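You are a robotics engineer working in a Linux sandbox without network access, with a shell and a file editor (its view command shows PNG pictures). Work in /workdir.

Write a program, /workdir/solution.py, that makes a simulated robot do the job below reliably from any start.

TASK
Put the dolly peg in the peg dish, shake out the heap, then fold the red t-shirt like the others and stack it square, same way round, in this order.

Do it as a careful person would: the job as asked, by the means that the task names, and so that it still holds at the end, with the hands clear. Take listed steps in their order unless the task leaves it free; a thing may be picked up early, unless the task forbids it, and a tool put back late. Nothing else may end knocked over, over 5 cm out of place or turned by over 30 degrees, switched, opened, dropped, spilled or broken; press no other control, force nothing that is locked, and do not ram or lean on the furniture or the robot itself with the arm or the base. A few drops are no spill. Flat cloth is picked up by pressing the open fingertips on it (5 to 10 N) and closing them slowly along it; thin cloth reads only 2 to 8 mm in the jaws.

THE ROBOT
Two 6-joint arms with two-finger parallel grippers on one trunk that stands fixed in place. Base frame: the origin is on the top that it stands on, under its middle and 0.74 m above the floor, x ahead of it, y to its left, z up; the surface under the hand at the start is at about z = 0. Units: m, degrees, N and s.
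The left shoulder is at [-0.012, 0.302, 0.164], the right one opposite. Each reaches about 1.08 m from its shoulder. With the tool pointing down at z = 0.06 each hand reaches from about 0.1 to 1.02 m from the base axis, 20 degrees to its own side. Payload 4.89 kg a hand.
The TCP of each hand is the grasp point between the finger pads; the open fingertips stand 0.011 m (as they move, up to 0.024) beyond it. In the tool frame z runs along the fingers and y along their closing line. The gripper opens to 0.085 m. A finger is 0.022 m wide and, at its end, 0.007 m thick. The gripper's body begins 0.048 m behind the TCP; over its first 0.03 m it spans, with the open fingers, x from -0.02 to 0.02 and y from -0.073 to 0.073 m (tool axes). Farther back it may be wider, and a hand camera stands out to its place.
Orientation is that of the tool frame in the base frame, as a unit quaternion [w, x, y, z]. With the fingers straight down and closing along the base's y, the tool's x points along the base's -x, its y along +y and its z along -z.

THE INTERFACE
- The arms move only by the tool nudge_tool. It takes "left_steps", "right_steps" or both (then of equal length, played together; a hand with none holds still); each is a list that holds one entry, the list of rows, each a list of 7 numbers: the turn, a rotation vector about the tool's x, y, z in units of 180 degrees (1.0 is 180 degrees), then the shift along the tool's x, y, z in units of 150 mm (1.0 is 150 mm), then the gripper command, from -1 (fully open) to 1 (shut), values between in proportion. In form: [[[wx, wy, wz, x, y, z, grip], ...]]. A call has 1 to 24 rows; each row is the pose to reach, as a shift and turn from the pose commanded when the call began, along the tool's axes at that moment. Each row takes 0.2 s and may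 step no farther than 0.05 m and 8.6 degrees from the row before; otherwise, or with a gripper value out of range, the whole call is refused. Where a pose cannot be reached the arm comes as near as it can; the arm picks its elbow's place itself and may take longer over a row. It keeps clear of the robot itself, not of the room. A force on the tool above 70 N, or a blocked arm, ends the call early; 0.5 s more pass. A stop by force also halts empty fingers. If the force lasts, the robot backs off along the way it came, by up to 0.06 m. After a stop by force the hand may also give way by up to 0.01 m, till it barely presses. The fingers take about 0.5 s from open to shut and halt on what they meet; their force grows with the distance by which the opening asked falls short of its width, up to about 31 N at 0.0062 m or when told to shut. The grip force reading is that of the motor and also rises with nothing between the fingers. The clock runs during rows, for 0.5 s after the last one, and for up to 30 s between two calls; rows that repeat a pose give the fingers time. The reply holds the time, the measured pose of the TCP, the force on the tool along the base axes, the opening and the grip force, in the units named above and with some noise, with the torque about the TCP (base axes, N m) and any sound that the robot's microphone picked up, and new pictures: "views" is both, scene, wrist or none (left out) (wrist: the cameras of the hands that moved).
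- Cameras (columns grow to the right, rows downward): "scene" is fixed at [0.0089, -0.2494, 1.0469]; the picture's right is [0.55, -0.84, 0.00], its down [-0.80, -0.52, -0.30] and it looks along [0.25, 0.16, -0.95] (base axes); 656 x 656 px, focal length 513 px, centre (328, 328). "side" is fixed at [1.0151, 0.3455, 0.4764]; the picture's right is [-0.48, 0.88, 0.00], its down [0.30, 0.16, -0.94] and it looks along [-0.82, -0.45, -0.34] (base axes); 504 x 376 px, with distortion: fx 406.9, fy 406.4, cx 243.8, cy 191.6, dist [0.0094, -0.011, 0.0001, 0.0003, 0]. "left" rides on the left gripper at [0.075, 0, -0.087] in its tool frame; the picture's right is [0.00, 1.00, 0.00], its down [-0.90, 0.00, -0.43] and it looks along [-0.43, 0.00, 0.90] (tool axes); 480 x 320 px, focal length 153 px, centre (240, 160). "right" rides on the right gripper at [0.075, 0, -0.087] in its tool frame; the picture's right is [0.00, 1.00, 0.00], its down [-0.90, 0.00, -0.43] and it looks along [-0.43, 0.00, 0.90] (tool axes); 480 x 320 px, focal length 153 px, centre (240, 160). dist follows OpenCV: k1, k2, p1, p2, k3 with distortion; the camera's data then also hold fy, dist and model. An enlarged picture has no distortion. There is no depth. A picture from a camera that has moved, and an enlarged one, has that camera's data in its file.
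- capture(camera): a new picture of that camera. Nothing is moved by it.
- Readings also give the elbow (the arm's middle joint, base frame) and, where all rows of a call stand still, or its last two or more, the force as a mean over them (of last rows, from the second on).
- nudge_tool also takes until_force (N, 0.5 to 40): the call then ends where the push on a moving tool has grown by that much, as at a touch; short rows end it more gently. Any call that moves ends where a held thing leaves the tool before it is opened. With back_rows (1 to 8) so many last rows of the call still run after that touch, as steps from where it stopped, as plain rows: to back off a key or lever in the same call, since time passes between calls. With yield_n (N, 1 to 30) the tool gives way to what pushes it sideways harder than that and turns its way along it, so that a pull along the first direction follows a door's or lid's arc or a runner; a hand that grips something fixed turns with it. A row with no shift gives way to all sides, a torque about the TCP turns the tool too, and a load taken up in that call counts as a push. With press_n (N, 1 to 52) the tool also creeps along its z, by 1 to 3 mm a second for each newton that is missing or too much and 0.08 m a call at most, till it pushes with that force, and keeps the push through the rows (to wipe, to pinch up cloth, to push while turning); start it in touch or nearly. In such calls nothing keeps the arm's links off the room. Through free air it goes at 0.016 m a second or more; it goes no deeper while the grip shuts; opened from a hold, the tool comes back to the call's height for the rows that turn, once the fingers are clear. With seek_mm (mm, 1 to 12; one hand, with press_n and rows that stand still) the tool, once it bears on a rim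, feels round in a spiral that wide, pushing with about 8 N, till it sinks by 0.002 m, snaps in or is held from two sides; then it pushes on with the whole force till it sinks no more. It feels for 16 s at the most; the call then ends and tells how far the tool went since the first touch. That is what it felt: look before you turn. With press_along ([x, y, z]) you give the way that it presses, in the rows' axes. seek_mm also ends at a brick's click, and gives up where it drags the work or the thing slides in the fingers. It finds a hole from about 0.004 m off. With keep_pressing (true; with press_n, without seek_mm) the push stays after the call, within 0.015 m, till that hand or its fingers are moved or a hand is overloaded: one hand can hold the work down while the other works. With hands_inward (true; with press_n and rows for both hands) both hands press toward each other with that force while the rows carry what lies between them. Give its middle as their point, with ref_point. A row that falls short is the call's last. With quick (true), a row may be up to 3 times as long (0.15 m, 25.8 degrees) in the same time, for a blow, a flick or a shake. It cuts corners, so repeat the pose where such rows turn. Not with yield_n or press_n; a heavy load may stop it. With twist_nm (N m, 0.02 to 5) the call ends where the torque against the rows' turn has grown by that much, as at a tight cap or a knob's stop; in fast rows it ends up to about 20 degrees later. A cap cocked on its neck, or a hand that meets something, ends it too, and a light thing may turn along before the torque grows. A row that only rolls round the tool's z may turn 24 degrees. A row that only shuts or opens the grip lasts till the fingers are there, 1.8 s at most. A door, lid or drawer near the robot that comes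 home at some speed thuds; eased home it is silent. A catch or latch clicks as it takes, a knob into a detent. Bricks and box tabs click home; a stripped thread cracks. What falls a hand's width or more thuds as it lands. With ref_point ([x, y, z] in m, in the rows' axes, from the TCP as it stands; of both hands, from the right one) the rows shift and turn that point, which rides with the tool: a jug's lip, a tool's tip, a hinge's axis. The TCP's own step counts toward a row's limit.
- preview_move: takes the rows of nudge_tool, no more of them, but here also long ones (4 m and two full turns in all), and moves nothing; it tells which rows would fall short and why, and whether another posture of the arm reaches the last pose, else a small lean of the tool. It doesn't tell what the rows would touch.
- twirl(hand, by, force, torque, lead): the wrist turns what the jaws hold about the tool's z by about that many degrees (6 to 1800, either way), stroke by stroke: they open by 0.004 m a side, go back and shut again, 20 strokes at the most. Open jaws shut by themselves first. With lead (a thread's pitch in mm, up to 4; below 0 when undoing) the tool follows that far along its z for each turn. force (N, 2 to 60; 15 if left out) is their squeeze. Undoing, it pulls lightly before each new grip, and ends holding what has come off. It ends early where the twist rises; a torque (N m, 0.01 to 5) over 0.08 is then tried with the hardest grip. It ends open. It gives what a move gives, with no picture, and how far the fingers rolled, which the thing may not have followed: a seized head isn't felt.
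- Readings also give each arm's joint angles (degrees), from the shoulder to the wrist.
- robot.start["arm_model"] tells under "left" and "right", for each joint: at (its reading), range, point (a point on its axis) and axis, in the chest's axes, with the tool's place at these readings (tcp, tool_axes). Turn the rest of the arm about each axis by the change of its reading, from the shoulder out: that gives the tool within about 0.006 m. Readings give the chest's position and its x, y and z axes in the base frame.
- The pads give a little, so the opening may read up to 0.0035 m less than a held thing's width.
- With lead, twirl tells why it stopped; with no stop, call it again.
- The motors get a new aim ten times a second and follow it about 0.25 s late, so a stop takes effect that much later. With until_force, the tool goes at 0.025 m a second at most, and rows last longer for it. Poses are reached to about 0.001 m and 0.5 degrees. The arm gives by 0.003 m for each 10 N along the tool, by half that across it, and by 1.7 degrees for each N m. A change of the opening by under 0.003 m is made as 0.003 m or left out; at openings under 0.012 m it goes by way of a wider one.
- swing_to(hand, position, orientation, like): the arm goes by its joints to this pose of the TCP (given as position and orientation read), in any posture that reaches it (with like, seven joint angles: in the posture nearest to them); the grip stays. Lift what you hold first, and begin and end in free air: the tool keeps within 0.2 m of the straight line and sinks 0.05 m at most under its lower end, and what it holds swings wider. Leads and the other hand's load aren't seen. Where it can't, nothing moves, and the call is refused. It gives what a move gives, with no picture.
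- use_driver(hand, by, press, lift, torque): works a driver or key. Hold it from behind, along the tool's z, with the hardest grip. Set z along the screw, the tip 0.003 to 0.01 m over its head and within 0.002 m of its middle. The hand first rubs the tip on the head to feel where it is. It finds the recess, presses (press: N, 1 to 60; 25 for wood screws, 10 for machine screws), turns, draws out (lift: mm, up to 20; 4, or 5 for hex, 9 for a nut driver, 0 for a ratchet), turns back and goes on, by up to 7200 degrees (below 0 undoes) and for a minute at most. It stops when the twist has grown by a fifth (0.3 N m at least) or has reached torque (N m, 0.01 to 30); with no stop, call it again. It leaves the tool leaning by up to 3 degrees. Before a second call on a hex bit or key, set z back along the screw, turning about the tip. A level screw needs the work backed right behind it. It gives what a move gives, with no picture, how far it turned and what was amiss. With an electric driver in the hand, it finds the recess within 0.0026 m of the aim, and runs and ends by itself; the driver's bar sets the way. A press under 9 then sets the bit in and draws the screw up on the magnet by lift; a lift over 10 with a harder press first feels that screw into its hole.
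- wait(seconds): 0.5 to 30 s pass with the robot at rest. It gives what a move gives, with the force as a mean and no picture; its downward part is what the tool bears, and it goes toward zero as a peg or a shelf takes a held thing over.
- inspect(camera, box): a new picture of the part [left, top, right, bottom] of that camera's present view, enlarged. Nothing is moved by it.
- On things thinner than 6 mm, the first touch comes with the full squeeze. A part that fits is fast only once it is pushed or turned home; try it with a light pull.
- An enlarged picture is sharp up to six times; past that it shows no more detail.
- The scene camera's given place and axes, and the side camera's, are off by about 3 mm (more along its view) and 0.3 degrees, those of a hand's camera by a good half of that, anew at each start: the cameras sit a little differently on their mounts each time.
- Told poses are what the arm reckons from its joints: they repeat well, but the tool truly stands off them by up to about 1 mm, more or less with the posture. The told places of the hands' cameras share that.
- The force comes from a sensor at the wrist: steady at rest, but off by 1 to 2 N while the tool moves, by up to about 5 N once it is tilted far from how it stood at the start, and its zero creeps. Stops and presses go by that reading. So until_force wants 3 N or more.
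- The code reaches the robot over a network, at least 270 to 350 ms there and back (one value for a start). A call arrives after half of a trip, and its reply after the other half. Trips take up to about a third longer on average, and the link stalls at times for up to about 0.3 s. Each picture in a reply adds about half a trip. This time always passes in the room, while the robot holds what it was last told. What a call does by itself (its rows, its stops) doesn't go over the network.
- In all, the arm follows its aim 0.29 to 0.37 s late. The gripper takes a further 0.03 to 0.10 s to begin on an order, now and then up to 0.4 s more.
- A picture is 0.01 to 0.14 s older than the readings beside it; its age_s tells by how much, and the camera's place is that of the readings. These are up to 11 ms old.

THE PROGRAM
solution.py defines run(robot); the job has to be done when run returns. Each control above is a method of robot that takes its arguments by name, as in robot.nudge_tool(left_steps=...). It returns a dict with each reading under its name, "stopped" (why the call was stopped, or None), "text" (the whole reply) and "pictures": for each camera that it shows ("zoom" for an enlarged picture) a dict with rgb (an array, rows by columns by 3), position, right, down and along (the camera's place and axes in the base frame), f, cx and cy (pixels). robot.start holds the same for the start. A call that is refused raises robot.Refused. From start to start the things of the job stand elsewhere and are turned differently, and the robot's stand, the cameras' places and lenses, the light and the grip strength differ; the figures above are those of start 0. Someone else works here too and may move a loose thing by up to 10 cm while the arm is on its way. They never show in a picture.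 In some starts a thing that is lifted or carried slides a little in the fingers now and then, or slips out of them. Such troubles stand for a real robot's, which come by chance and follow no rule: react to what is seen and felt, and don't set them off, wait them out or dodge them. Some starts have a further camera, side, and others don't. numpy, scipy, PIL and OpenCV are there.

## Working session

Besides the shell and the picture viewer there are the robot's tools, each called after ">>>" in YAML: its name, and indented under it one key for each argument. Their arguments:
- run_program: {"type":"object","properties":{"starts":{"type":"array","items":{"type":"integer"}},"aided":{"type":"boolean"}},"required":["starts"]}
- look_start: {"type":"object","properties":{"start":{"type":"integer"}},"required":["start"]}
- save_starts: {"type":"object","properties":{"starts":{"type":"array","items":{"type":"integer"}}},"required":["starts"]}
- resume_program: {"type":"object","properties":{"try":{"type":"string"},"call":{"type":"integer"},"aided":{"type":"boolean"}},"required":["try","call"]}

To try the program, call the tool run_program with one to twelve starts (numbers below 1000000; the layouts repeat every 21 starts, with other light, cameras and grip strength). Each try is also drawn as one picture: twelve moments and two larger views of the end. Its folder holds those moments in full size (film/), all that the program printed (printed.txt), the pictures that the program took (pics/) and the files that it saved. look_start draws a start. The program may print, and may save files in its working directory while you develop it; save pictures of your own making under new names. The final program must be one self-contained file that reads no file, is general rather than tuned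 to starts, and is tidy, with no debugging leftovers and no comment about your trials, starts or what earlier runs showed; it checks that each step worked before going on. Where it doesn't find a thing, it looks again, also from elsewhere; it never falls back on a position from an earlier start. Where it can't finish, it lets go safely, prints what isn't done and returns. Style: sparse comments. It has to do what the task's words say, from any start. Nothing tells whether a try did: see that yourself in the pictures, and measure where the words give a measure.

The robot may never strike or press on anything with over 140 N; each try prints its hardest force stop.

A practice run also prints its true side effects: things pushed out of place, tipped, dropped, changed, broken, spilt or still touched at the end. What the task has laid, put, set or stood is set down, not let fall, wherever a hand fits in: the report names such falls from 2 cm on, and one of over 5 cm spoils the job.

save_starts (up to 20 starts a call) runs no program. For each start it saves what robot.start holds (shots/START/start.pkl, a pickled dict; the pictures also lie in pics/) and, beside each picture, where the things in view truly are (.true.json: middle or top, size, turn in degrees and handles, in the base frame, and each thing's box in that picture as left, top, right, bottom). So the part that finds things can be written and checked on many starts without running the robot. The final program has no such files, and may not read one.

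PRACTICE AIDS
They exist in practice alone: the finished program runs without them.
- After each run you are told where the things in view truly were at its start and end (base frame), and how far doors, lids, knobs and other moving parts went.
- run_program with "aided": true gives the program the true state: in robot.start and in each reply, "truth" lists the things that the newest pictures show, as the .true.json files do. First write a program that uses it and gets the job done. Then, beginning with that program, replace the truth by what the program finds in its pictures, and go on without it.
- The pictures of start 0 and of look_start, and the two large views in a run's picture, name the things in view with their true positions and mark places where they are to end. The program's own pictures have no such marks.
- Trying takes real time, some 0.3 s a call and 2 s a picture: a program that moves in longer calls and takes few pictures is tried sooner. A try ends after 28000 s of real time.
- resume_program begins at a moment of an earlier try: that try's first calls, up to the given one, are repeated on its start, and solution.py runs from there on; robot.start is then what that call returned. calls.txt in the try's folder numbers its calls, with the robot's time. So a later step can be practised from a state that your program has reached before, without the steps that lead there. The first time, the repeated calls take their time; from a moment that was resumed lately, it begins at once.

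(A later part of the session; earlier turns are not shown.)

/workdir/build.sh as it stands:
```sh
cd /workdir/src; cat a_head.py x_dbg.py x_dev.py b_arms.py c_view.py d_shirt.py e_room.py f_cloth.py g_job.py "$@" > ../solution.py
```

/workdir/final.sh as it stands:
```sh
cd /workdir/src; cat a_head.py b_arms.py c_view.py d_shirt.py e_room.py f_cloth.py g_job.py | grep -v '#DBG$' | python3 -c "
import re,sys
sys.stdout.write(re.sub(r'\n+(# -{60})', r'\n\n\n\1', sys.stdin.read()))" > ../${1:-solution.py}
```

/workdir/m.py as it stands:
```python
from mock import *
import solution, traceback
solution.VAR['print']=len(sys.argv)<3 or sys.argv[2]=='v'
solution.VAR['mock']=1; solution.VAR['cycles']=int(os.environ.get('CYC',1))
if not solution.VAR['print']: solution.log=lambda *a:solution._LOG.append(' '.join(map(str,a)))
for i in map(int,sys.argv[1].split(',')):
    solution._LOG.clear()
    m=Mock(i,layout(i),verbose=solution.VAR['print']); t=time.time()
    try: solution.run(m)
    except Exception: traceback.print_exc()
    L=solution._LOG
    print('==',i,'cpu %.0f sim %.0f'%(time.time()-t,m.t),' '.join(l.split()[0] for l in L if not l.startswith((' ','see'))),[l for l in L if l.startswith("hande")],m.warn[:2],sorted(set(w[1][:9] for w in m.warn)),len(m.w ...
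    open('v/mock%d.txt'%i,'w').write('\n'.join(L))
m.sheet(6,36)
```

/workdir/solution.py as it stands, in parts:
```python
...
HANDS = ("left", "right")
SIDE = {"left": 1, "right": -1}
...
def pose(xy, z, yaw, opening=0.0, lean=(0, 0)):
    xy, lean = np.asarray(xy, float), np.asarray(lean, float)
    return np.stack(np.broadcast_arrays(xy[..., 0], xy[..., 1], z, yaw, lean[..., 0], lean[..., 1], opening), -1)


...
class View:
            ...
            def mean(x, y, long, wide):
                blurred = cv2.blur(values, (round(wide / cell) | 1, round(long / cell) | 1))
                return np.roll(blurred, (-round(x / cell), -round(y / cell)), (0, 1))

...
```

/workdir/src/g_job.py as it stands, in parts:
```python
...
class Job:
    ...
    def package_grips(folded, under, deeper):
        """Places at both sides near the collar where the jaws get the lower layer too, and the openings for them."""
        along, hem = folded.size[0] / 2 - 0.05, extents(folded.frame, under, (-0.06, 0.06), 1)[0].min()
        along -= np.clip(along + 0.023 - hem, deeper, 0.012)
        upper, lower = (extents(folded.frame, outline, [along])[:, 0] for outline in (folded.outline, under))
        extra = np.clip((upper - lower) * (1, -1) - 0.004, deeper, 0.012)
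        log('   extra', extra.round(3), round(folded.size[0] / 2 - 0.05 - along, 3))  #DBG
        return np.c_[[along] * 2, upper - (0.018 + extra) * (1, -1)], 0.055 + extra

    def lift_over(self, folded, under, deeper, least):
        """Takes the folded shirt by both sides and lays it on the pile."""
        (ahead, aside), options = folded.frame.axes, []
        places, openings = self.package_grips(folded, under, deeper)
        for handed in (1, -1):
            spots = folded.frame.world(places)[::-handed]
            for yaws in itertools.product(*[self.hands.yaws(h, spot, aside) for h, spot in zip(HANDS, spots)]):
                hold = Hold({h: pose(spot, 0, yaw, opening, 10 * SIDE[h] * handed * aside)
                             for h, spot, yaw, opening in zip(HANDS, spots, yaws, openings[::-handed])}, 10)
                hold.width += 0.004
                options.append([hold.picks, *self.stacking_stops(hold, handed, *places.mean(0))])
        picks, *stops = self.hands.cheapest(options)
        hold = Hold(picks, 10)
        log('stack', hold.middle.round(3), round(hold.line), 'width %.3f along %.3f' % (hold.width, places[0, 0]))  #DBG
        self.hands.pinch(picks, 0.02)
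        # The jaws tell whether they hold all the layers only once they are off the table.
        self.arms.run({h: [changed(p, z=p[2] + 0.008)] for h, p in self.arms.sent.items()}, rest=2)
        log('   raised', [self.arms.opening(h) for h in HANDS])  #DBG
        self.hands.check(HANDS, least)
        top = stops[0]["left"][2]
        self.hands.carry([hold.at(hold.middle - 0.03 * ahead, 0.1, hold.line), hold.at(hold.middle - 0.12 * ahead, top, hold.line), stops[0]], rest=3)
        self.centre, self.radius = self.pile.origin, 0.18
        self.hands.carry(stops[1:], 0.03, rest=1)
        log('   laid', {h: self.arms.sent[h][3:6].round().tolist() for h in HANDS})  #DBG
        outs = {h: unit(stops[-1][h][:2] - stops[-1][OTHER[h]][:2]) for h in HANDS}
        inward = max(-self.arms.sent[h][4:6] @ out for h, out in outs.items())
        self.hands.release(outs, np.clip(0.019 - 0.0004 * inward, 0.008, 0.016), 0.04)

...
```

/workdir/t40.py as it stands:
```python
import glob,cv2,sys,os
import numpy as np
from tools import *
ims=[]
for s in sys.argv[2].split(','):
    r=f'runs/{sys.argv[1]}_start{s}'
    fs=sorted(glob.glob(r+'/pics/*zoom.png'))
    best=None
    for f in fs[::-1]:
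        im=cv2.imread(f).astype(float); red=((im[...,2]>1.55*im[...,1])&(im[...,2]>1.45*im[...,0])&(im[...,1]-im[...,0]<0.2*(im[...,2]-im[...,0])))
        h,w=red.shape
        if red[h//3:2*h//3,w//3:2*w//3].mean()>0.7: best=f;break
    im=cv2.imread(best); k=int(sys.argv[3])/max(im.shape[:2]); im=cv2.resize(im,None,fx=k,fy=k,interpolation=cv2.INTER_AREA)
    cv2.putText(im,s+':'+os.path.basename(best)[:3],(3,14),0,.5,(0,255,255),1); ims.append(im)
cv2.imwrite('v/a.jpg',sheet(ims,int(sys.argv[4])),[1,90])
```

View /workdir/v/a.jpg

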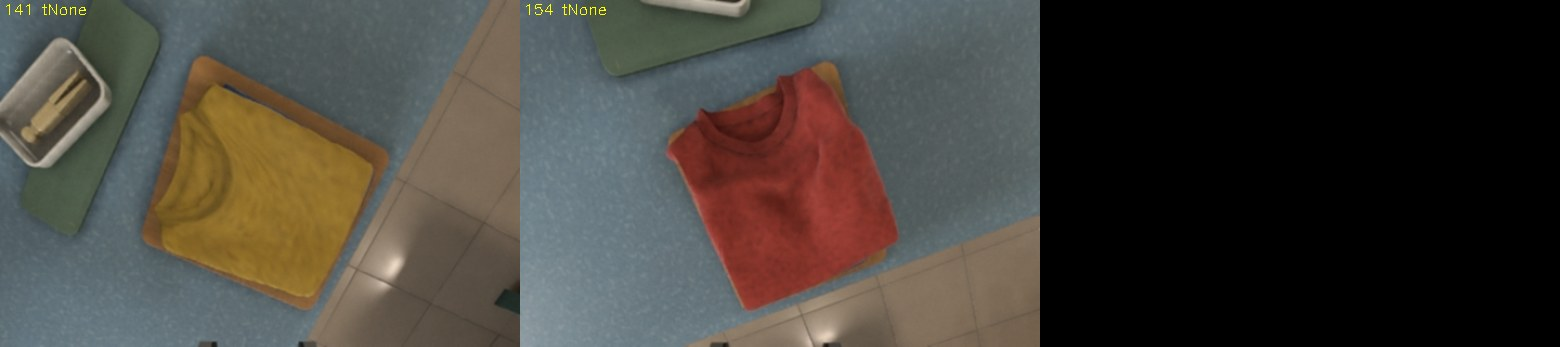

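```bash
cd /workdir; python3 - <<'E'
p='src/g_job.py'; s=open(p).read()
def rep(old,new):
    global s
    assert s.count(old)==1,old
    s=s.replace(old,new)
rep('''and the openings for them."""''','''and how much farther in that is."""''')
rep('''* (1, -1)], 0.055 + extra
''','''* (1, -1)], extra
''')
rep("places, openings = self.package_grips","places, extra = self.package_grips")
rep("pose(spot, 0, yaw, opening, 10 * SIDE[h] * handed * aside)","pose(spot, 0, yaw, 0.055 + more, 10 * SIDE[h] * handed * aside)")
rep("for h, spot, yaw, opening in zip(HANDS, spots, yaws, openings[::-handed])}, 10)\n                hold.width += 0.004\n","for h, spot, yaw, more in zip(HANDS, spots, yaws, extra[::-handed])}, 10)\n                hold.width += 0.004 - extra.mean()\n")
open(p,'w').write(s)
E
sh build.sh; python3 m.py 2,18 q | cut -c1-260; grep -c Traceback v/mock2.txt v/mock18.txt; sh final.sh; cp solution.py old/final_028.py; python3 -c "import solution"; diff old/final_023.py solution.py
```

```text
== 2 cpu 24 sim 235 handedness ROUND trail trail ends lay shoulder lay REACH fold fold strip halve folded stack folded RESULT ['handedness [438. 371.  38.  14. 148. 142.  29.  23.]'] [] [] 0
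== 18 cpu 40 sim 587 handedness ROUND trail trail ends lay shoulder lay REACH facing lay REACH fold fold strip halve folded ROUND trail trail ends lay shoulder lay REACH fold fold strip halve folded ROUND trail trail ends lay shoulder lay REACH fold fold strip
v/mock2.txt:0
v/mock18.txt:0
1640c1640
<         """Folds the open shirt in three and then in half; returns the package, or None if a fold went wrong."""
---
>         """Folds the open shirt in three and then in half; returns the package and its lower layer's outline, or None."""
1650c1650
<             outline = self.see(0.018)
---
>             under, outline = outline, self.see(0.018)
1652c1652
<                 return Package(self.view, outline, strip.angle + 180, 0.025)
---
>                 return Package(self.view, outline, strip.angle + 180, 0.025), under
1671,1675c1671,1683
<     def lift_over(self, folded, deeper, least):
<         """Takes the folded shirt by both sides near its collar and lays it on the pile."""
<         ahead, aside = folded.frame.axes
<         along, options = folded.size[0] / 2 - 0.05 - deeper, []
<         edges = extents(folded.frame, folded.outline, [along])[:, 0]
---
>     @staticmethod
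>     def package_grips(folded, under, deeper):
>         """Places at both sides near the collar where the jaws get the lower layer too, and how much farther in that is."""
>         along, hem = folded.size[0] / 2 - 0.05, extents(folded.frame, under, (-0.06, 0.06), 1)[0].min()
>         along -= np.clip(along + 0.023 - hem, deeper, 0.012)
>         upper, lower = (extents(folded.frame, outline, [along])[:, 0] for outline in (folded.outline, under))
>         extra = np.clip((upper - lower) * (1, -1) - 0.004, deeper, 0.012)
>         return np.c_[[along] * 2, upper - (0.018 + extra) * (1, -1)], extra
> 
>     def lift_over(self, folded, under, deeper, least):
>         """Takes the folded shirt by both sides and lays it on the pile."""
>         (ahead, aside), options = folded.frame.axes, []
>         places, extra = self.package_grips(folded, under, deeper)
1677c1685
<             spots = folded.frame.world([(along, edge - np.sign(edge) * (0.018 + deeper)) for edge in edges])[::-handed]
---
>             spots = folded.frame.world(places)[::-handed]
1679,1681c1687,1690
<                 hold = Hold({h: pose(spot, 0, yaw, 0.055, 10 * SIDE[h] * handed * aside) for h, spot, yaw in zip(HANDS, spots, yaws)}, 10)
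<                 hold.width += 0.004
<                 options.append([hold.picks, *self.stacking_stops(hold, handed, along, edges.mean())])
---
>                 hold = Hold({h: pose(spot, 0, yaw, 0.055 + more, 10 * SIDE[h] * handed * aside)
>                              for h, spot, yaw, more in zip(HANDS, spots, yaws, extra[::-handed])}, 10)
>                 hold.width += 0.004 - extra.mean()
>                 options.append([hold.picks, *self.stacking_stops(hold, handed, *places.mean(0))])
1684a1694,1695
>         # The jaws tell whether they hold all the layers only once they are off the table.
>         self.arms.run({h: [changed(p, z=p[2] + 0.008)] for h, p in self.arms.sent.items()}, rest=2)
1694c1705
<     def stack(self, folded, ease):
---
>     def stack(self, folded, under, ease):
1696c1707
<         for deeper, least in ((0, 0.0048), (0.003, 0.0048), (0.006, 0.0006)):
---
>         for deeper, least in ((0, 0.0049), (0.004, 0.0049), (0.008, 0.0006)):
1700c1711
<             if self.tried(self.lift_over, folded, deeper, least):
---
>             if self.tried(self.lift_over, folded, under, deeper, least):
1713c1724
<             fault = self.stack(folded, ease) if folded else np.inf
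---
>             fault = self.stack(*folded, ease) if folded else np.inf
```

>>> run_program:
  starts: [4011,4012,4013,4016,4018,4019,4021,4023,4025,4028,4029,4030]

```text
start 4011: the program ran to its end; ended at 799 s after 282 calls; force stops 0; side effects: none; picture: runs/028_start4011/film.png
truly, at the start (base frame, m): dolly peg middle [0.318, 0.229, 0.016], turned -53.0 degrees; peg dish top [0.31, 0.09, 0.012], turned -90.0 degrees; red t-shirt middle [0.305, -0.455, 0.032], its own corners (two of the hem, then the upper outer ends) [[0.289, -0.466, 0.021], [0.31, -0.468, 0.001], [0.316, -0.393, 0.001], [0.343, -0.555, 0.007]], the middle of its top edge [0.368, -0.45, 0.001], 20% lying open; peg dish middle [0.31, 0.09, 0.02], turned -90.0 degrees; peg board middle [0.31, 0.15, 0.004], turned -90.0 degrees
truly, at the end (base frame, m): dolly peg middle [0.31, 0.091, 0.02], turned -90.0 degrees; peg dish top [0.31, 0.09, 0.012], turned -90.0 degrees; red t-shirt middle [0.105, 0.196, 0.065], its own corners (two of the hem, then the upper outer ends) [[0.188, 0.22, 0.058], [0.174, 0.179, 0.059], [0.104, 0.147, 0.069], [0.134, 0.283, 0.043]], the middle of its top edge [0.217, 0.188, 0.051], 28% lying open; peg dish middle [0.31, 0.09, 0.02], turned -90.0 degrees; peg board middle [0.31, 0.15, 0.004], turned -90.0 degrees; folded yellow t-shirt middle [0.115, 0.188, 0.039], turned -97.0 degrees; folded blue t-shirt middle [0.113, 0.174, 0.018], turned -100.0 degrees; linen board middle [0.113, 0.184, 0.004], turned -98.0 degrees

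start 4012: the program ran to its end; ended at 2646 s after 879 calls; force stops 0; side effects: none; picture: runs/028_start4012/film.png
truly, at the start (base frame, m): dolly peg middle [0.31, -0.331, 0.016], turned -28.0 degrees; peg dish top [0.308, -0.205, 0.012], turned 62.0 degrees; red t-shirt middle [0.359, 0.355, 0.032], its own corners (two of the hem, then the upper outer ends) [[0.377, 0.361, 0.021], [0.358, 0.369, 0.001], [0.331, 0.298, 0.001], [0.349, 0.462, 0.007]], the middle of its top edge [0.297, 0.367, 0.001], 20% lying open; folded yellow t-shirt middle [0.555, -0.202, 0.039], turned 91.0 degrees; folded blue t-shirt middle [0.556, -0.194, 0.018], turned 89.0 degrees; linen board middle [0.556, -0.197, 0.004], turned 90.0 degrees; peg board middle [0.337, -0.208, 0.004], turned 81.0 degrees; peg dish middle [0.308, -0.205, 0.02], turned 62.0 degrees
truly, at the end (base frame, m): dolly peg middle [0.309, -0.205, 0.02], turned 62.0 degrees; peg dish top [0.308, -0.205, 0.012], turned 62.0 degrees; red t-shirt middle [0.563, -0.178, 0.065], its own corners (two of the hem, then the upper outer ends) [[0.463, -0.237, 0.071], [0.469, -0.18, 0.066], [0.565, -0.195, 0.089], [0.561, -0.136, 0.058]], the middle of its top edge [0.485, -0.12, 0.076], 24% lying open; peg dish middle [0.308, -0.205, 0.02], turned 62.0 degrees; peg board middle [0.337, -0.208, 0.004], turned 81.0 degrees; folded yellow t-shirt middle [0.554, -0.195, 0.039], turned 92.0 degrees; folded blue t-shirt middle [0.554, -0.188, 0.018], turned 90.0 degrees; linen board middle [0.554, -0.174, 0.004], turned 86.0 degrees
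Not done: folding and stacking the red t-shirt (it is on the pile, but not quite neat and square)

start 4013: the program ran to its end; ended at 460 s after 161 calls; force stops 0; side effects: none; picture: runs/028_start4013/film.png
truly, at the start (base frame, m): dolly peg middle [0.101, -0.084, 0.016], turned -136.0 degrees; peg dish top [0.228, 0.051, 0.012], turned 42.0 degrees; red t-shirt middle [0.614, 0.416, 0.032], its own corners (two of the hem, then the upper outer ends) [[0.632, 0.41, 0.021], [0.622, 0.428, 0.001], [0.558, 0.387, 0.001], [0.67, 0.507, 0.007]], the middle of its top edge [0.572, 0.462, 0.001], 20% lying open; peg dish middle [0.228, 0.051, 0.02], turned 42.0 degrees; folded yellow t-shirt middle [0.289, -0.19, 0.039], turned 45.0 degrees; folded blue t-shirt middle [0.297, -0.185, 0.018], turned 42.0 degrees; peg board middle [0.183, 0.011, 0.004], turned 42.0 degrees; linen board middle [0.294, -0.188, 0.004], turned 44.0 degrees
truly, at the end (base frame, m): dolly peg middle [0.226, 0.046, 0.02], turned -138.0 degrees; peg dish top [0.228, 0.051, 0.012], turned 42.0 degrees; red t-shirt middle [0.295, -0.198, 0.062], its own corners (two of the hem, then the upper outer ends) [[0.22, -0.153, 0.059], [0.242, -0.114, 0.058], [0.278, -0.213, 0.072], [0.272, -0.242, 0.076]], the middle of its top edge [0.222, -0.113, 0.052], 27% lying open; folded yellow t-shirt middle [0.289, -0.19, 0.039], turned 45.0 degrees; folded blue t-shirt middle [0.297, -0.185, 0.018], turned 42.0 degrees; linen board middle [0.294, -0.188, 0.004], turned 44.0 degrees; peg board middle [0.183, 0.011, 0.004], turned 42.0 degrees; peg dish middle [0.228, 0.051, 0.02], turned 42.0 degrees

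start 4016: the program ran to its end; ended at 926 s after 316 calls; force stops 0; side effects: none; picture: runs/028_start4016/film.png
truly, at the start (base frame, m): dolly peg middle [0.135, 0.116, 0.008], turned -87.0 degrees; peg dish top [0.27, 0.274, 0.012], turned 113.0 degrees; red t-shirt middle [0.602, 0.602, 0.032], its own corners (two of the hem, then the upper outer ends) [[0.617, 0.588, 0.021], [0.614, 0.61, 0.001], [0.54, 0.597, 0.001], [0.69, 0.663, 0.007]], the middle of its top edge [0.582, 0.661, 0.001], 19% lying open; folded yellow t-shirt middle [0.393, 0.046, 0.039], turned 43.0 degrees; folded blue t-shirt middle [0.401, 0.052, 0.018], turned 41.0 degrees; linen board middle [0.397, 0.048, 0.004], turned 42.0 degrees; peg dish middle [0.27, 0.274, 0.02], turned 113.0 degrees; peg board middle [0.287, 0.252, 0.004], turned 39.0 degrees
truly, at the end (base frame, m): dolly peg middle [0.271, 0.276, 0.02], turned -67.0 degrees; peg dish top [0.27, 0.274, 0.012], turned 113.0 degrees; red t-shirt middle [0.412, 0.045, 0.063], its own corners (two of the hem, then the upper outer ends) [[0.332, 0.08, 0.058], [0.381, 0.096, 0.054], [0.402, 0.058, 0.055], [0.361, 0.017, 0.058]], the middle of its top edge [0.334, 0.134, 0.052], 28% lying open; peg dish middle [0.27, 0.274, 0.02], turned 113.0 degrees; peg board middle [0.287, 0.252, 0.004], turned 39.0 degrees; folded yellow t-shirt middle [0.393, 0.046, 0.039], turned 43.0 degrees; folded blue t-shirt middle [0.401, 0.052, 0.018], turned 41.0 degrees; linen board middle [0.397, 0.049, 0.004], turned 42.0 degrees

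start 4018: the program ran to its end; ended at 871 s after 286 calls; force stops 1, the hardest at 70 N; side effects: none; picture: runs/028_start4018/film.png
truly, at the start (base frame, m): dolly peg middle [0.374, -0.268, 0.016], turned -108.0 degrees; peg dish top [0.339, -0.149, 0.011], turned -167.0 degrees; red t-shirt middle [0.418, 0.421, 0.032], its own corners (two of the hem, then the upper outer ends) [[0.436, 0.429, 0.021], [0.415, 0.435, 0.001], [0.396, 0.362, 0.001], [0.397, 0.526, 0.007]], the middle of its top edge [0.355, 0.427, 0.001], 20% lying open; folded yellow t-shirt middle [0.579, -0.178, 0.039], turned 86.0 degrees; folded blue t-shirt middle [0.581, -0.166, 0.018], turned 83.0 degrees; linen board middle [0.581, -0.173, 0.004], turned 84.0 degrees; peg board middle [0.384, -0.145, 0.004], turned 89.0 degrees; peg dish middle [0.338, -0.149, 0.019], turned -167.0 degrees
truly, at the end (base frame, m): dolly peg middle [0.33, -0.152, 0.018], turned -167.0 degrees; peg dish top [0.338, -0.151, 0.011], turned -168.0 degrees; red t-shirt middle [0.59, -0.174, 0.066], its own corners (two of the hem, then the upper outer ends) [[0.525, -0.186, 0.055], [0.526, -0.136, 0.06], [0.576, -0.114, 0.06], [0.571, -0.216, 0.073]], the middle of its top edge [0.485, -0.156, 0.051], 27% lying open; peg dish middle [0.338, -0.151, 0.019], turned -168.0 degrees; peg board middle [0.384, -0.145, 0.004], turned 89.0 degrees; folded yellow t-shirt middle [0.579, -0.178, 0.039], turned 86.0 degrees; folded blue t-shirt middle [0.581, -0.166, 0.018], turned 83.0 degrees; linen board middle [0.581, -0.173, 0.004], turned 84.0 degrees

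start 4019: the program ran to its end; ended at 458 s after 154 calls; force stops 0; side effects: none; picture: runs/028_start4019/film.png
truly, at the start (base frame, m): dolly peg middle [0.234, -0.26, 0.016], turned 97.0 degrees; peg dish top [0.235, -0.127, 0.012], turned 89.0 degrees; red t-shirt middle [0.288, 0.374, 0.032], its own corners (two of the hem, then the upper outer ends) [[0.304, 0.384, 0.021], [0.283, 0.387, 0.001], [0.275, 0.312, 0.001], [0.253, 0.475, 0.007]], the middle of its top edge [0.225, 0.371, 0.001], 20% lying open; folded yellow t-shirt middle [0.424, -0.211, 0.039], turned 89.0 degrees; peg dish middle [0.235, -0.127, 0.02], turned 89.0 degrees; folded blue t-shirt middle [0.425, -0.201, 0.018], turned 86.0 degrees; linen board middle [0.425, -0.206, 0.004], turned 88.0 degrees; peg board middle [0.234, -0.187, 0.004], turned 89.0 degrees
truly, at the end (base frame, m): dolly peg middle [0.235, -0.13, 0.02], turned 89.0 degrees; peg dish top [0.235, -0.127, 0.012], turned 89.0 degrees; red t-shirt middle [0.438, -0.211, 0.063], its own corners (two of the hem, then the upper outer ends) [[0.368, -0.223, 0.059], [0.376, -0.19, 0.058], [0.424, -0.202, 0.065], [0.428, -0.27, 0.059]], the middle of its top edge [0.321, -0.21, 0.051], 27% lying open; peg dish middle [0.235, -0.127, 0.02], turned 89.0 degrees; peg board middle [0.234, -0.187, 0.004], turned 89.0 degrees; folded yellow t-shirt middle [0.424, -0.211, 0.039], turned 89.0 degrees; folded blue t-shirt middle [0.425, -0.201, 0.018], turned 86.0 degrees; linen board middle [0.425, -0.206, 0.004], turned 88.0 degrees

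start 4021: the program ran to its end; ended at 862 s after 298 calls; force stops 0; side effects: none; picture: runs/028_start4021/film.png
truly, at the start (base frame, m): dolly peg middle [0.06, -0.108, 0.016], turned 134.0 degrees; peg dish top [0.147, -0.056, 0.012], turned 45.0 degrees; red t-shirt middle [0.458, 0.348, 0.032], its own corners (two of the hem, then the upper outer ends) [[0.477, 0.347, 0.021], [0.462, 0.361, 0.001], [0.412, 0.304, 0.001], [0.487, 0.451, 0.007]], the middle of its top edge [0.405, 0.381, 0.001], 19% lying open
truly, at the end (base frame, m): dolly peg middle [0.15, -0.055, 0.02], turned 45.0 degrees; peg dish top [0.147, -0.056, 0.012], turned 45.0 degrees; red t-shirt middle [0.216, -0.274, 0.063], its own corners (two of the hem, then the upper outer ends) [[0.135, -0.265, 0.057], [0.183, -0.207, 0.058], [0.159, -0.286, 0.064], [0.163, -0.348, 0.062]], the middle of its top edge [0.115, -0.229, 0.051], 29% lying open; peg dish middle [0.147, -0.056, 0.02], turned 45.0 degrees; peg board middle [0.105, -0.099, 0.004], turned 45.0 degrees; folded yellow t-shirt middle [0.213, -0.26, 0.039], turned 54.0 degrees; folded blue t-shirt middle [0.214, -0.256, 0.018], turned 51.0 degrees; linen board middle [0.217, -0.257, 0.004], turned 53.0 degrees

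start 4023: the program ran to its end; ended at 366 s after 127 calls; force stops 0; side effects: none; picture: runs/028_start4023/film.png
truly, at the start (base frame, m): dolly peg middle [0.013, -0.153, 0.008], turned -25.0 degrees; peg dish top [0.199, -0.021, 0.012], turned 34.0 degrees; red t-shirt middle [0.54, 0.28, 0.032], its own corners (two of the hem, then the upper outer ends) [[0.559, 0.28, 0.021], [0.543, 0.294, 0.001], [0.496, 0.235, 0.001], [0.563, 0.385, 0.007]], the middle of its top edge [0.485, 0.311, 0.001], 19% lying open; peg dish middle [0.199, -0.021, 0.02], turned 34.0 degrees; folded yellow t-shirt middle [0.279, -0.222, 0.039], turned 46.0 degrees; folded blue t-shirt middle [0.285, -0.216, 0.018], turned 43.0 degrees; linen board middle [0.283, -0.219, 0.004], turned 45.0 degrees; peg board middle [0.15, -0.055, 0.004], turned 34.0 degrees
truly, at the end (base frame, m): dolly peg middle [0.195, -0.022, 0.02], turned 34.0 degrees; peg dish top [0.199, -0.021, 0.012], turned 34.0 degrees; red t-shirt middle [0.282, -0.228, 0.063], its own corners (two of the hem, then the upper outer ends) [[0.189, -0.211, 0.058], [0.289, -0.143, 0.059], [0.238, -0.231, 0.069], [0.241, -0.268, 0.06]], the middle of its top edge [0.195, -0.153, 0.051], 29% lying open; peg dish middle [0.199, -0.021, 0.02], turned 34.0 degrees; peg board middle [0.15, -0.055, 0.004], turned 34.0 degrees; folded yellow t-shirt middle [0.279, -0.222, 0.039], turned 46.0 degrees; folded blue t-shirt middle [0.285, -0.216, 0.018], turned 43.0 degrees; linen board middle [0.283, -0.219, 0.004], turned 45.0 degrees

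start 4025: the program ran to its end; ended at 370 s after 121 calls; force stops 0; side effects: none; picture: runs/028_start4025/film.png
truly, at the start (base frame, m): dolly peg middle [0.002, -0.178, 0.016], turned -113.0 degrees; peg dish top [0.134, -0.057, 0.012], turned 45.0 degrees; red t-shirt middle [0.491, 0.27, 0.032], its own corners (two of the hem, then the upper outer ends) [[0.507, 0.258, 0.021], [0.502, 0.279, 0.001], [0.429, 0.26, 0.001], [0.573, 0.34, 0.007]], the middle of its top edge [0.466, 0.327, 0.001], 20% lying open; folded yellow t-shirt middle [0.248, -0.225, 0.039], turned 52.0 degrees; folded blue t-shirt middle [0.249, -0.221, 0.018], turned 49.0 degrees; linen board middle [0.252, -0.222, 0.004], turned 50.0 degrees; peg dish middle [0.134, -0.057, 0.02], turned 45.0 degrees
truly, at the end (base frame, m): dolly peg middle [0.133, -0.06, 0.02], turned -135.0 degrees; peg dish top [0.134, -0.057, 0.012], turned 45.0 degrees; red t-shirt middle [0.263, -0.229, 0.064], its own corners (two of the hem, then the upper outer ends) [[0.194, -0.194, 0.06], [0.2, -0.168, 0.059], [0.301, -0.178, 0.058], [0.223, -0.271, 0.059]], the middle of its top edge [0.174, -0.159, 0.051], 27% lying open; peg dish middle [0.134, -0.057, 0.02], turned 45.0 degrees; peg board middle [0.092, -0.1, 0.004], turned 45.0 degrees; folded yellow t-shirt middle [0.248, -0.225, 0.039], turned 52.0 degrees; folded blue t-shirt middle [0.249, -0.221, 0.018], turned 49.0 degrees; linen board middle [0.252, -0.222, 0.004], turned 50.0 degrees

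start 4028: the program ran to its end; ended at 726 s after 248 calls; force stops 0; side effects: none; picture: runs/028_start4028/film.png
truly, at the start (base frame, m): dolly peg middle [0.056, -0.094, 0.016], turned -105.0 degrees; peg dish top [0.159, -0.03, 0.012], turned 42.0 degrees; red t-shirt middle [0.443, 0.362, 0.032], its own corners (two of the hem, then the upper outer ends) [[0.463, 0.361, 0.021], [0.447, 0.376, 0.001], [0.397, 0.319, 0.001], [0.473, 0.466, 0.007]], the middle of its top edge [0.39, 0.396, 0.001], 20% lying open
truly, at the end (base frame, m): dolly peg middle [0.159, -0.031, 0.02], turned -138.0 degrees; peg dish top [0.159, -0.03, 0.012], turned 42.0 degrees; red t-shirt middle [0.231, -0.261, 0.064], its own corners (two of the hem, then the upper outer ends) [[0.147, -0.224, 0.06], [0.218, -0.199, 0.061], [0.217, -0.267, 0.065], [0.2, -0.285, 0.059]], the middle of its top edge [0.156, -0.183, 0.051], 28% lying open; peg dish middle [0.159, -0.03, 0.02], turned 42.0 degrees; peg board middle [0.115, -0.07, 0.004], turned 42.0 degrees; folded yellow t-shirt middle [0.223, -0.252, 0.039], turned 43.0 degrees; folded blue t-shirt middle [0.232, -0.245, 0.018], turned 40.0 degrees; linen board middle [0.228, -0.249, 0.004], turned 42.0 degrees

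start 4029: the program ran to its end; ended at 2000 s after 641 calls; force stops 0; side effects: none; picture: runs/028_start4029/film.png
truly, at the start (base frame, m): dolly peg middle [0.299, -0.257, 0.016], turned 8.0 degrees; peg dish top [0.335, -0.086, 0.012], turned 86.0 degrees; red t-shirt middle [0.278, 0.341, 0.032], its own corners (two of the hem, then the upper outer ends) [[0.298, 0.344, 0.021], [0.28, 0.356, 0.001], [0.242, 0.29, 0.001], [0.287, 0.448, 0.007]], the middle of its top edge [0.22, 0.364, 0.001], 19% lying open; folded yellow t-shirt middle [0.533, -0.166, 0.039], turned 101.0 degrees; folded blue t-shirt middle [0.531, -0.165, 0.018], turned 99.0 degrees; linen board middle [0.533, -0.161, 0.004], turned 100.0 degrees; peg dish middle [0.335, -0.086, 0.02], turned 86.0 degrees; peg board middle [0.331, -0.146, 0.004], turned 86.0 degrees
truly, at the end (base frame, m): dolly peg middle [0.334, -0.093, 0.02], turned 86.0 degrees; peg dish top [0.335, -0.086, 0.012], turned 86.0 degrees; red t-shirt middle [0.548, -0.156, 0.063], its own corners (two of the hem, then the upper outer ends) [[0.468, -0.185, 0.059], [0.471, -0.165, 0.059], [0.512, -0.084, 0.062], [0.539, -0.203, 0.058]], the middle of its top edge [0.439, -0.185, 0.051], 29% lying open; peg dish middle [0.335, -0.086, 0.02], turned 86.0 degrees; peg board middle [0.331, -0.146, 0.004], turned 86.0 degrees; folded yellow t-shirt middle [0.533, -0.167, 0.039], turned 102.0 degrees; folded blue t-shirt middle [0.531, -0.165, 0.018], turned 99.0 degrees; linen board middle [0.533, -0.162, 0.004], turned 100.0 degrees

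start 4030: the program ran to its end; ended at 1752 s after 597 calls; force stops 0; side effects: none; picture: runs/028_start4030/film.png
truly, at the start (base frame, m): dolly peg middle [0.3, -0.325, 0.016], turned -70.0 degrees; peg dish top [0.335, -0.137, 0.012], turned 85.0 degrees; red t-shirt middle [0.262, 0.367, 0.032], its own corners (two of the hem, then the upper outer ends) [[0.278, 0.379, 0.021], [0.257, 0.38, 0.001], [0.254, 0.305, 0.001], [0.219, 0.465, 0.007]], the middle of its top edge [0.2, 0.359, 0.001], 20% lying open; folded yellow t-shirt middle [0.549, -0.171, 0.039], turned 89.0 degrees; folded blue t-shirt middle [0.55, -0.16, 0.018], turned 86.0 degrees; linen board middle [0.55, -0.166, 0.004], turned 87.0 degrees; peg dish middle [0.335, -0.137, 0.02], turned 85.0 degrees; peg board middle [0.33, -0.197, 0.004], turned 85.0 degrees
truly, at the end (base frame, m): dolly peg middle [0.336, -0.136, 0.02], turned -95.0 degrees; peg dish top [0.335, -0.137, 0.012], turned 85.0 degrees; red t-shirt middle [0.558, -0.163, 0.064], its own corners (two of the hem, then the upper outer ends) [[0.466, -0.172, 0.057], [0.484, -0.144, 0.061], [0.567, -0.193, 0.065], [0.539, -0.171, 0.058]], the middle of its top edge [0.448, -0.169, 0.06], 26% lying open; peg dish middle [0.335, -0.137, 0.02], turned 85.0 degrees; peg board middle [0.33, -0.197, 0.004], turned 85.0 degrees; folded yellow t-shirt middle [0.549, -0.171, 0.039], turned 89.0 degrees; folded blue t-shirt middle [0.55, -0.16, 0.018], turned 86.0 degrees; linen board middle [0.55, -0.166, 0.004], turned 87.0 degrees
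```

```bash
cd /workdir; cmp solution.py old/final_028.py && echo same; python3 t41.py 028 4011,4012,4013,4016,4018,4019,4021,4023,4025,4028,4029,4030 2>&1 | tail -40
```

```text
same
4011 323 LAST dsize [-8.  6.] edges [-3.  7. -2.  9.] turn 6 jut 8 fill 0.89 creases 0.017 collar 0.059 aside -6
4012 942 LAST dsize [-30.   1.] edges [-15. -10. -15.   8.] turn -2 jut 12 fill 0.87 creases 0.086 collar 0.066 aside 22
4013 194 LAST dsize [-7.  5.] edges [-1.  1. -5.  5.] turn -0 jut 2 fill 0.91 creases 0.014 collar 0.076 aside -4
4016 362 LAST dsize [-7.  5.] edges [ -4. -11.  -3.  17.] turn -1 jut 4 fill 0.89 creases 0.022 collar 0.065 aside -2
4018 329 LAST dsize [-3.  1.] edges [-1. -2. -0. 13.] turn -5 jut 2 fill 0.88 creases 0.025 collar 0.073 aside 8
4019 184 LAST dsize [ 0. -5.] edges [ 1. -3.  2. -2.] turn -3 jut 6 fill 0.89 creases 0.019 collar 0.080 aside 8
4021 341 LAST dsize [-3. 13.] edges [ 1. 17. -3.  9.] turn 8 jut 7 fill 0.89 creases 0.027 collar 0.080 aside 5
4023 155 LAST dsize [-8.  4.] edges [-1.  0. -7.  4.] turn -0 jut 1 fill 0.93 creases 0.017 collar 0.081 aside 10
4025 148 LAST dsize [-6.  2.] edges [-5. -6. -1. 10.] turn -3 jut 4 fill 0.89 creases 0.030 collar 0.065 aside 8
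4028 289 LAST dsize [-10.  11.] edges [-4.  9. -3.  9.] turn 3 jut 3 fill 0.91 creases 0.028 collar 0.083 aside 0
4029 700 LAST dsize [-2.  8.] edges [-9. -8.  5. 15.] turn -3 jut 3 fill 0.90 creases 0.015 collar 0.073 aside 8
4030 654 LAST dsize [-16.  -1.] edges [-7. -9. -9.  7.] turn 0 jut 3 fill 0.92 creases 0.027 collar 0.060 aside -4
```

```bash
cd /workdir; ls runs | grep 028; for s in 4011 4012 4013 4016 4018 4019 4021 4023 4025 4028 4029 4030; do echo "== $s"; cat runs/028_start$s/printed.txt; done; wc -l solution.py
```

```text
028_start4011
028_start4012
028_start4013
028_start4016
028_start4018
028_start4019
028_start4021
028_start4023
028_start4025
028_start4028
028_start4029
028_start4030
== 4011
== 4012
Not done: folding and stacking the red t-shirt (it is on the pile, but not quite neat and square)
== 4013
== 4016
== 4018
== 4019
== 4021
== 4023
== 4025
== 4028
== 4029
== 4030
1757 solution.py
```

View /workdir/v/a.jpg

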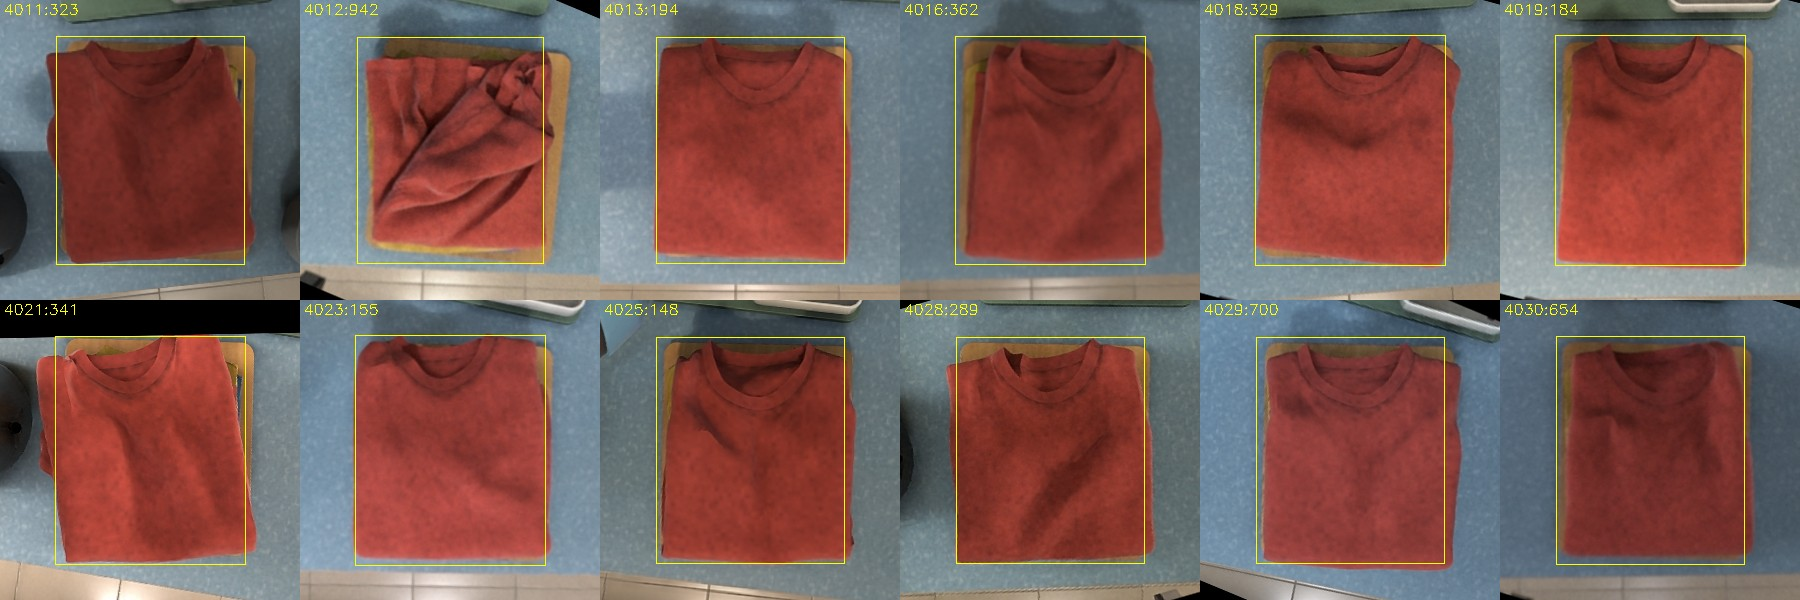

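```bash
cd /workdir; python3 t40.py 028 4011,4012,4013,4016,4018,4019,4021,4023,4025,4028,4029,4030 440 4; ls -la v | tail -5; grep -n -i "stop\|force" runs/028_start4018/calls.txt | grep -v until_force | head; head -c 1500 runs/028_start4018/calls.txt; ls runs/028_start4018
```

```text
-rw-r--r-- 1 agent agent      998 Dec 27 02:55 o1.txt
-rw-r--r-- 1 agent agent      642 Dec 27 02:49 o2.txt
-rw-r--r-- 1 agent agent    11208 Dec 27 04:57 pk.pkl
-rw-r--r-- 1 agent agent    11486 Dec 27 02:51 pk020.pkl
-rw-r--r-- 1 agent agent    11208 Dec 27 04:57 pk022.pkl
1 2.3 s nudge_tool
2 2.7 s inspect
3 3.1 s capture
4 5.8 s nudge_tool
5 6.2 s inspect
6 6.6 s capture
7 9.2 s nudge_tool
8 9.6 s inspect
9 10.2 s capture
10 13.5 s nudge_tool
11 13.9 s inspect
12 15.2 s capture
13 19.0 s nudge_tool
14 19.4 s inspect
15 23.1 s nudge_tool
16 23.4 s inspect
17 25.8 s nudge_tool
18 28.7 s nudge_tool
19 30.7 s nudge_tool
20 32.8 s nudge_tool
21 33.1 s inspect
22 36.2 s nudge_tool
23 38.0 s nudge_tool
24 42.5 s nudge_tool
25 44.5 s nudge_tool
26 46.8 s nudge_tool
27 49.4 s nudge_tool
28 49.8 s inspect
29 66.1 s nudge_tool
30 66.5 s inspect
31 68.8 s nudge_tool
32 70.3 s nudge_tool
33 73.0 s nudge_tool
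34 81.4 s nudge_tool
35 87.4 s nudge_tool
36 90.4 s nudge_tool
37 95.5 s nudge_tool
38 99.1 s nudge_tool
39 101.7 s nudge_tool
40 102.0 s inspect
41 102.5 s inspect
42 104.8 s nudge_tool
43 105.1 s inspect
44 108.0 s nudge_tool
45 109.6 s nudge_tool
46 112.3 s nudge_tool
47 120.6 s nudge_tool
48 126.6 s nudge_tool
49 128.2 s nudge_tool
50 130.3 s nudge_tool
51 135.4 s nudge_tool
52 138.0 s nudge_tool
53 140.6 s nudge_tool
54 141.0 s inspect
55 144.5 s nudge_tool
56 146.1 s nudge_tool
57 148.1 s nudge_tool
58 156.8 s nudge_tool
59 161.6 s nudge_tool
60 163.8 s nudge_tool
61 164.9 s nudge_tool
62 167.6 s nudge_tool
63 171.9 s nudge_tool
64 174.5 s nudge_tool
65 177.2 s nudge_tool
66 177.5 s inspect
67 180.5 s nudge_tool
68 182.1 s nudge_tool
69 190.5 s nudge_tool
70 195.7 s nudge_tool
71 200.8 s nudge_tool
72 203.6 s nudge_tool
73 207.5 s nudge_tool
74 calls.txt
film
film.png
pics
printed.txt
solution.py
```

View /workdir/v/a.jpg

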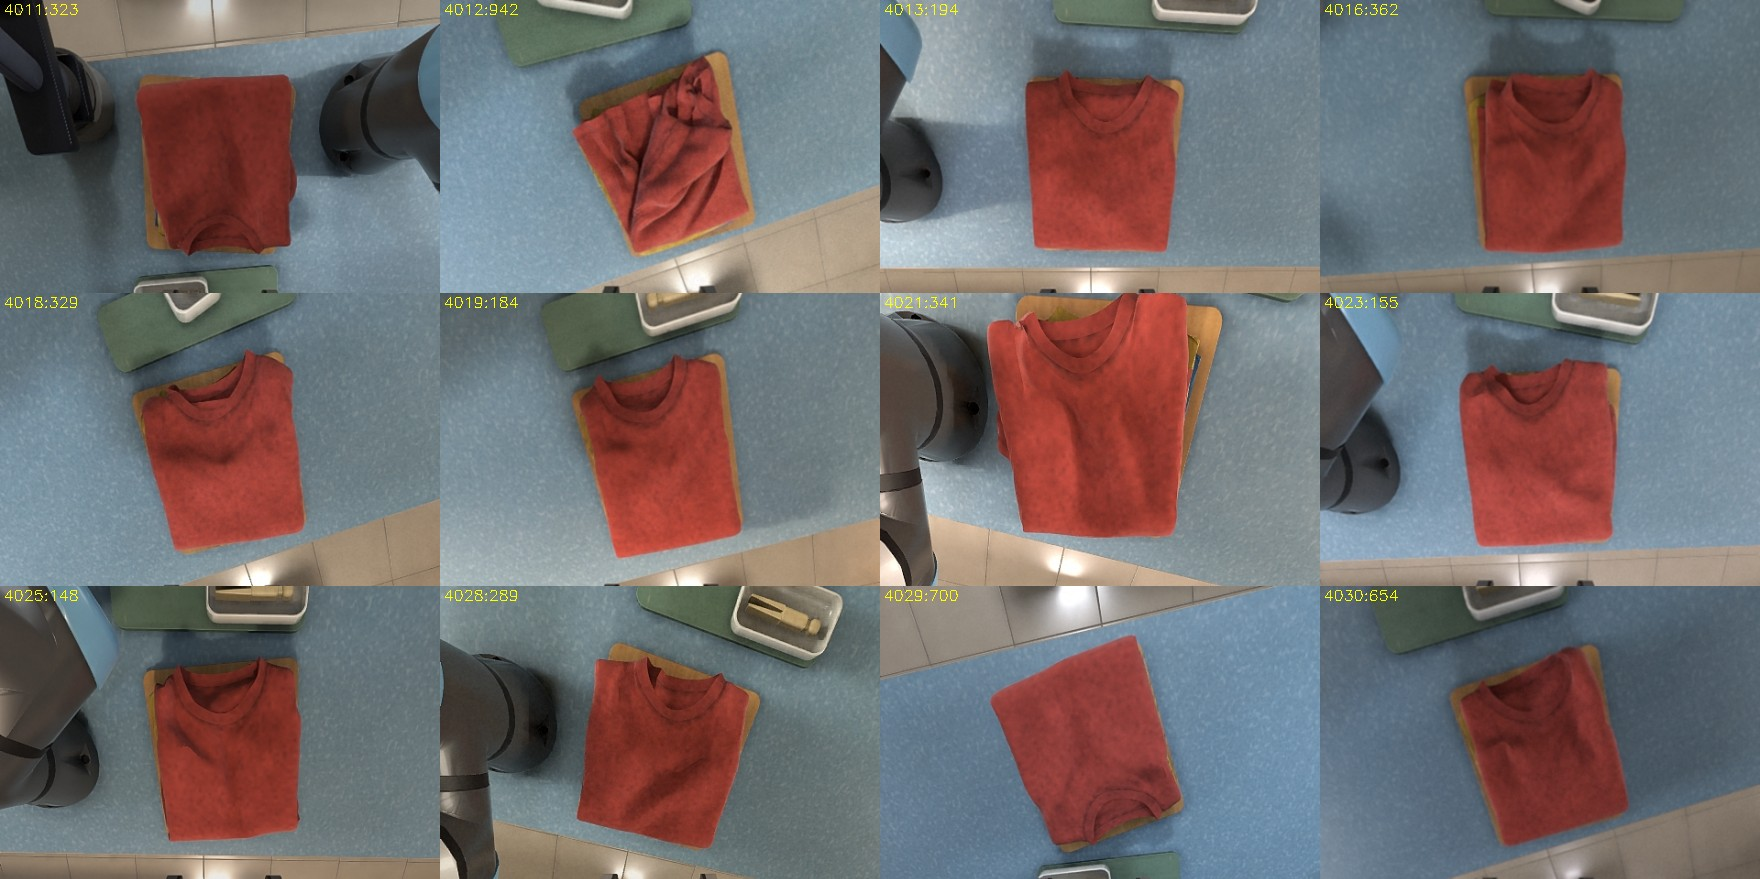

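```bash
cd /workdir; grep -v -E "^[0-9]+ [0-9.]+ s (nudge_tool|inspect|capture|wait|swing_to|preview_move)$" runs/028_start4018/calls.txt | head -20; echo ---; grep -v -E "^[0-9]+ [0-9.]+ s (nudge_tool|inspect|capture|wait|swing_to|preview_move)$" runs/028_start4012/calls.txt | head -20; cat zs.py; python3 zs.py 028_start4012 20 14 135; ls -t v | head -3
```

```text
---
import sys,glob,cv2,os
from tools import *
# zs.py run_start first_call ncol size [last]
run=sys.argv[1]; a=int(sys.argv[2]); n=int(sys.argv[3]); h=int(sys.argv[4]); b=int(sys.argv[5]) if len(sys.argv)>5 else 9999
T={int(l.split()[0]):l.split()[1] for l in open(f'runs/{run}/calls.txt')}
ims=[]
for f in sorted(glob.glob(f'runs/{run}/pics/*zoom.png')):
    k=int(os.path.basename(f)[:3])
    if not a<=k<=b: continue
    im=cv2.imread(f); s=h/max(im.shape[:2]); im=cv2.resize(im,None,fx=s,fy=s,interpolation=cv2.INTER_AREA)
    cv2.putText(im,f'{k} t{T.get(k)}',(3,14),0,.5,(0,255,255),1); ims.append(im)
cv2.imwrite('v/a.jpg',sheet(ims,n),[1,88]); print(len(ims))
125
a.jpg
mock18.txt
mock2.txt
```

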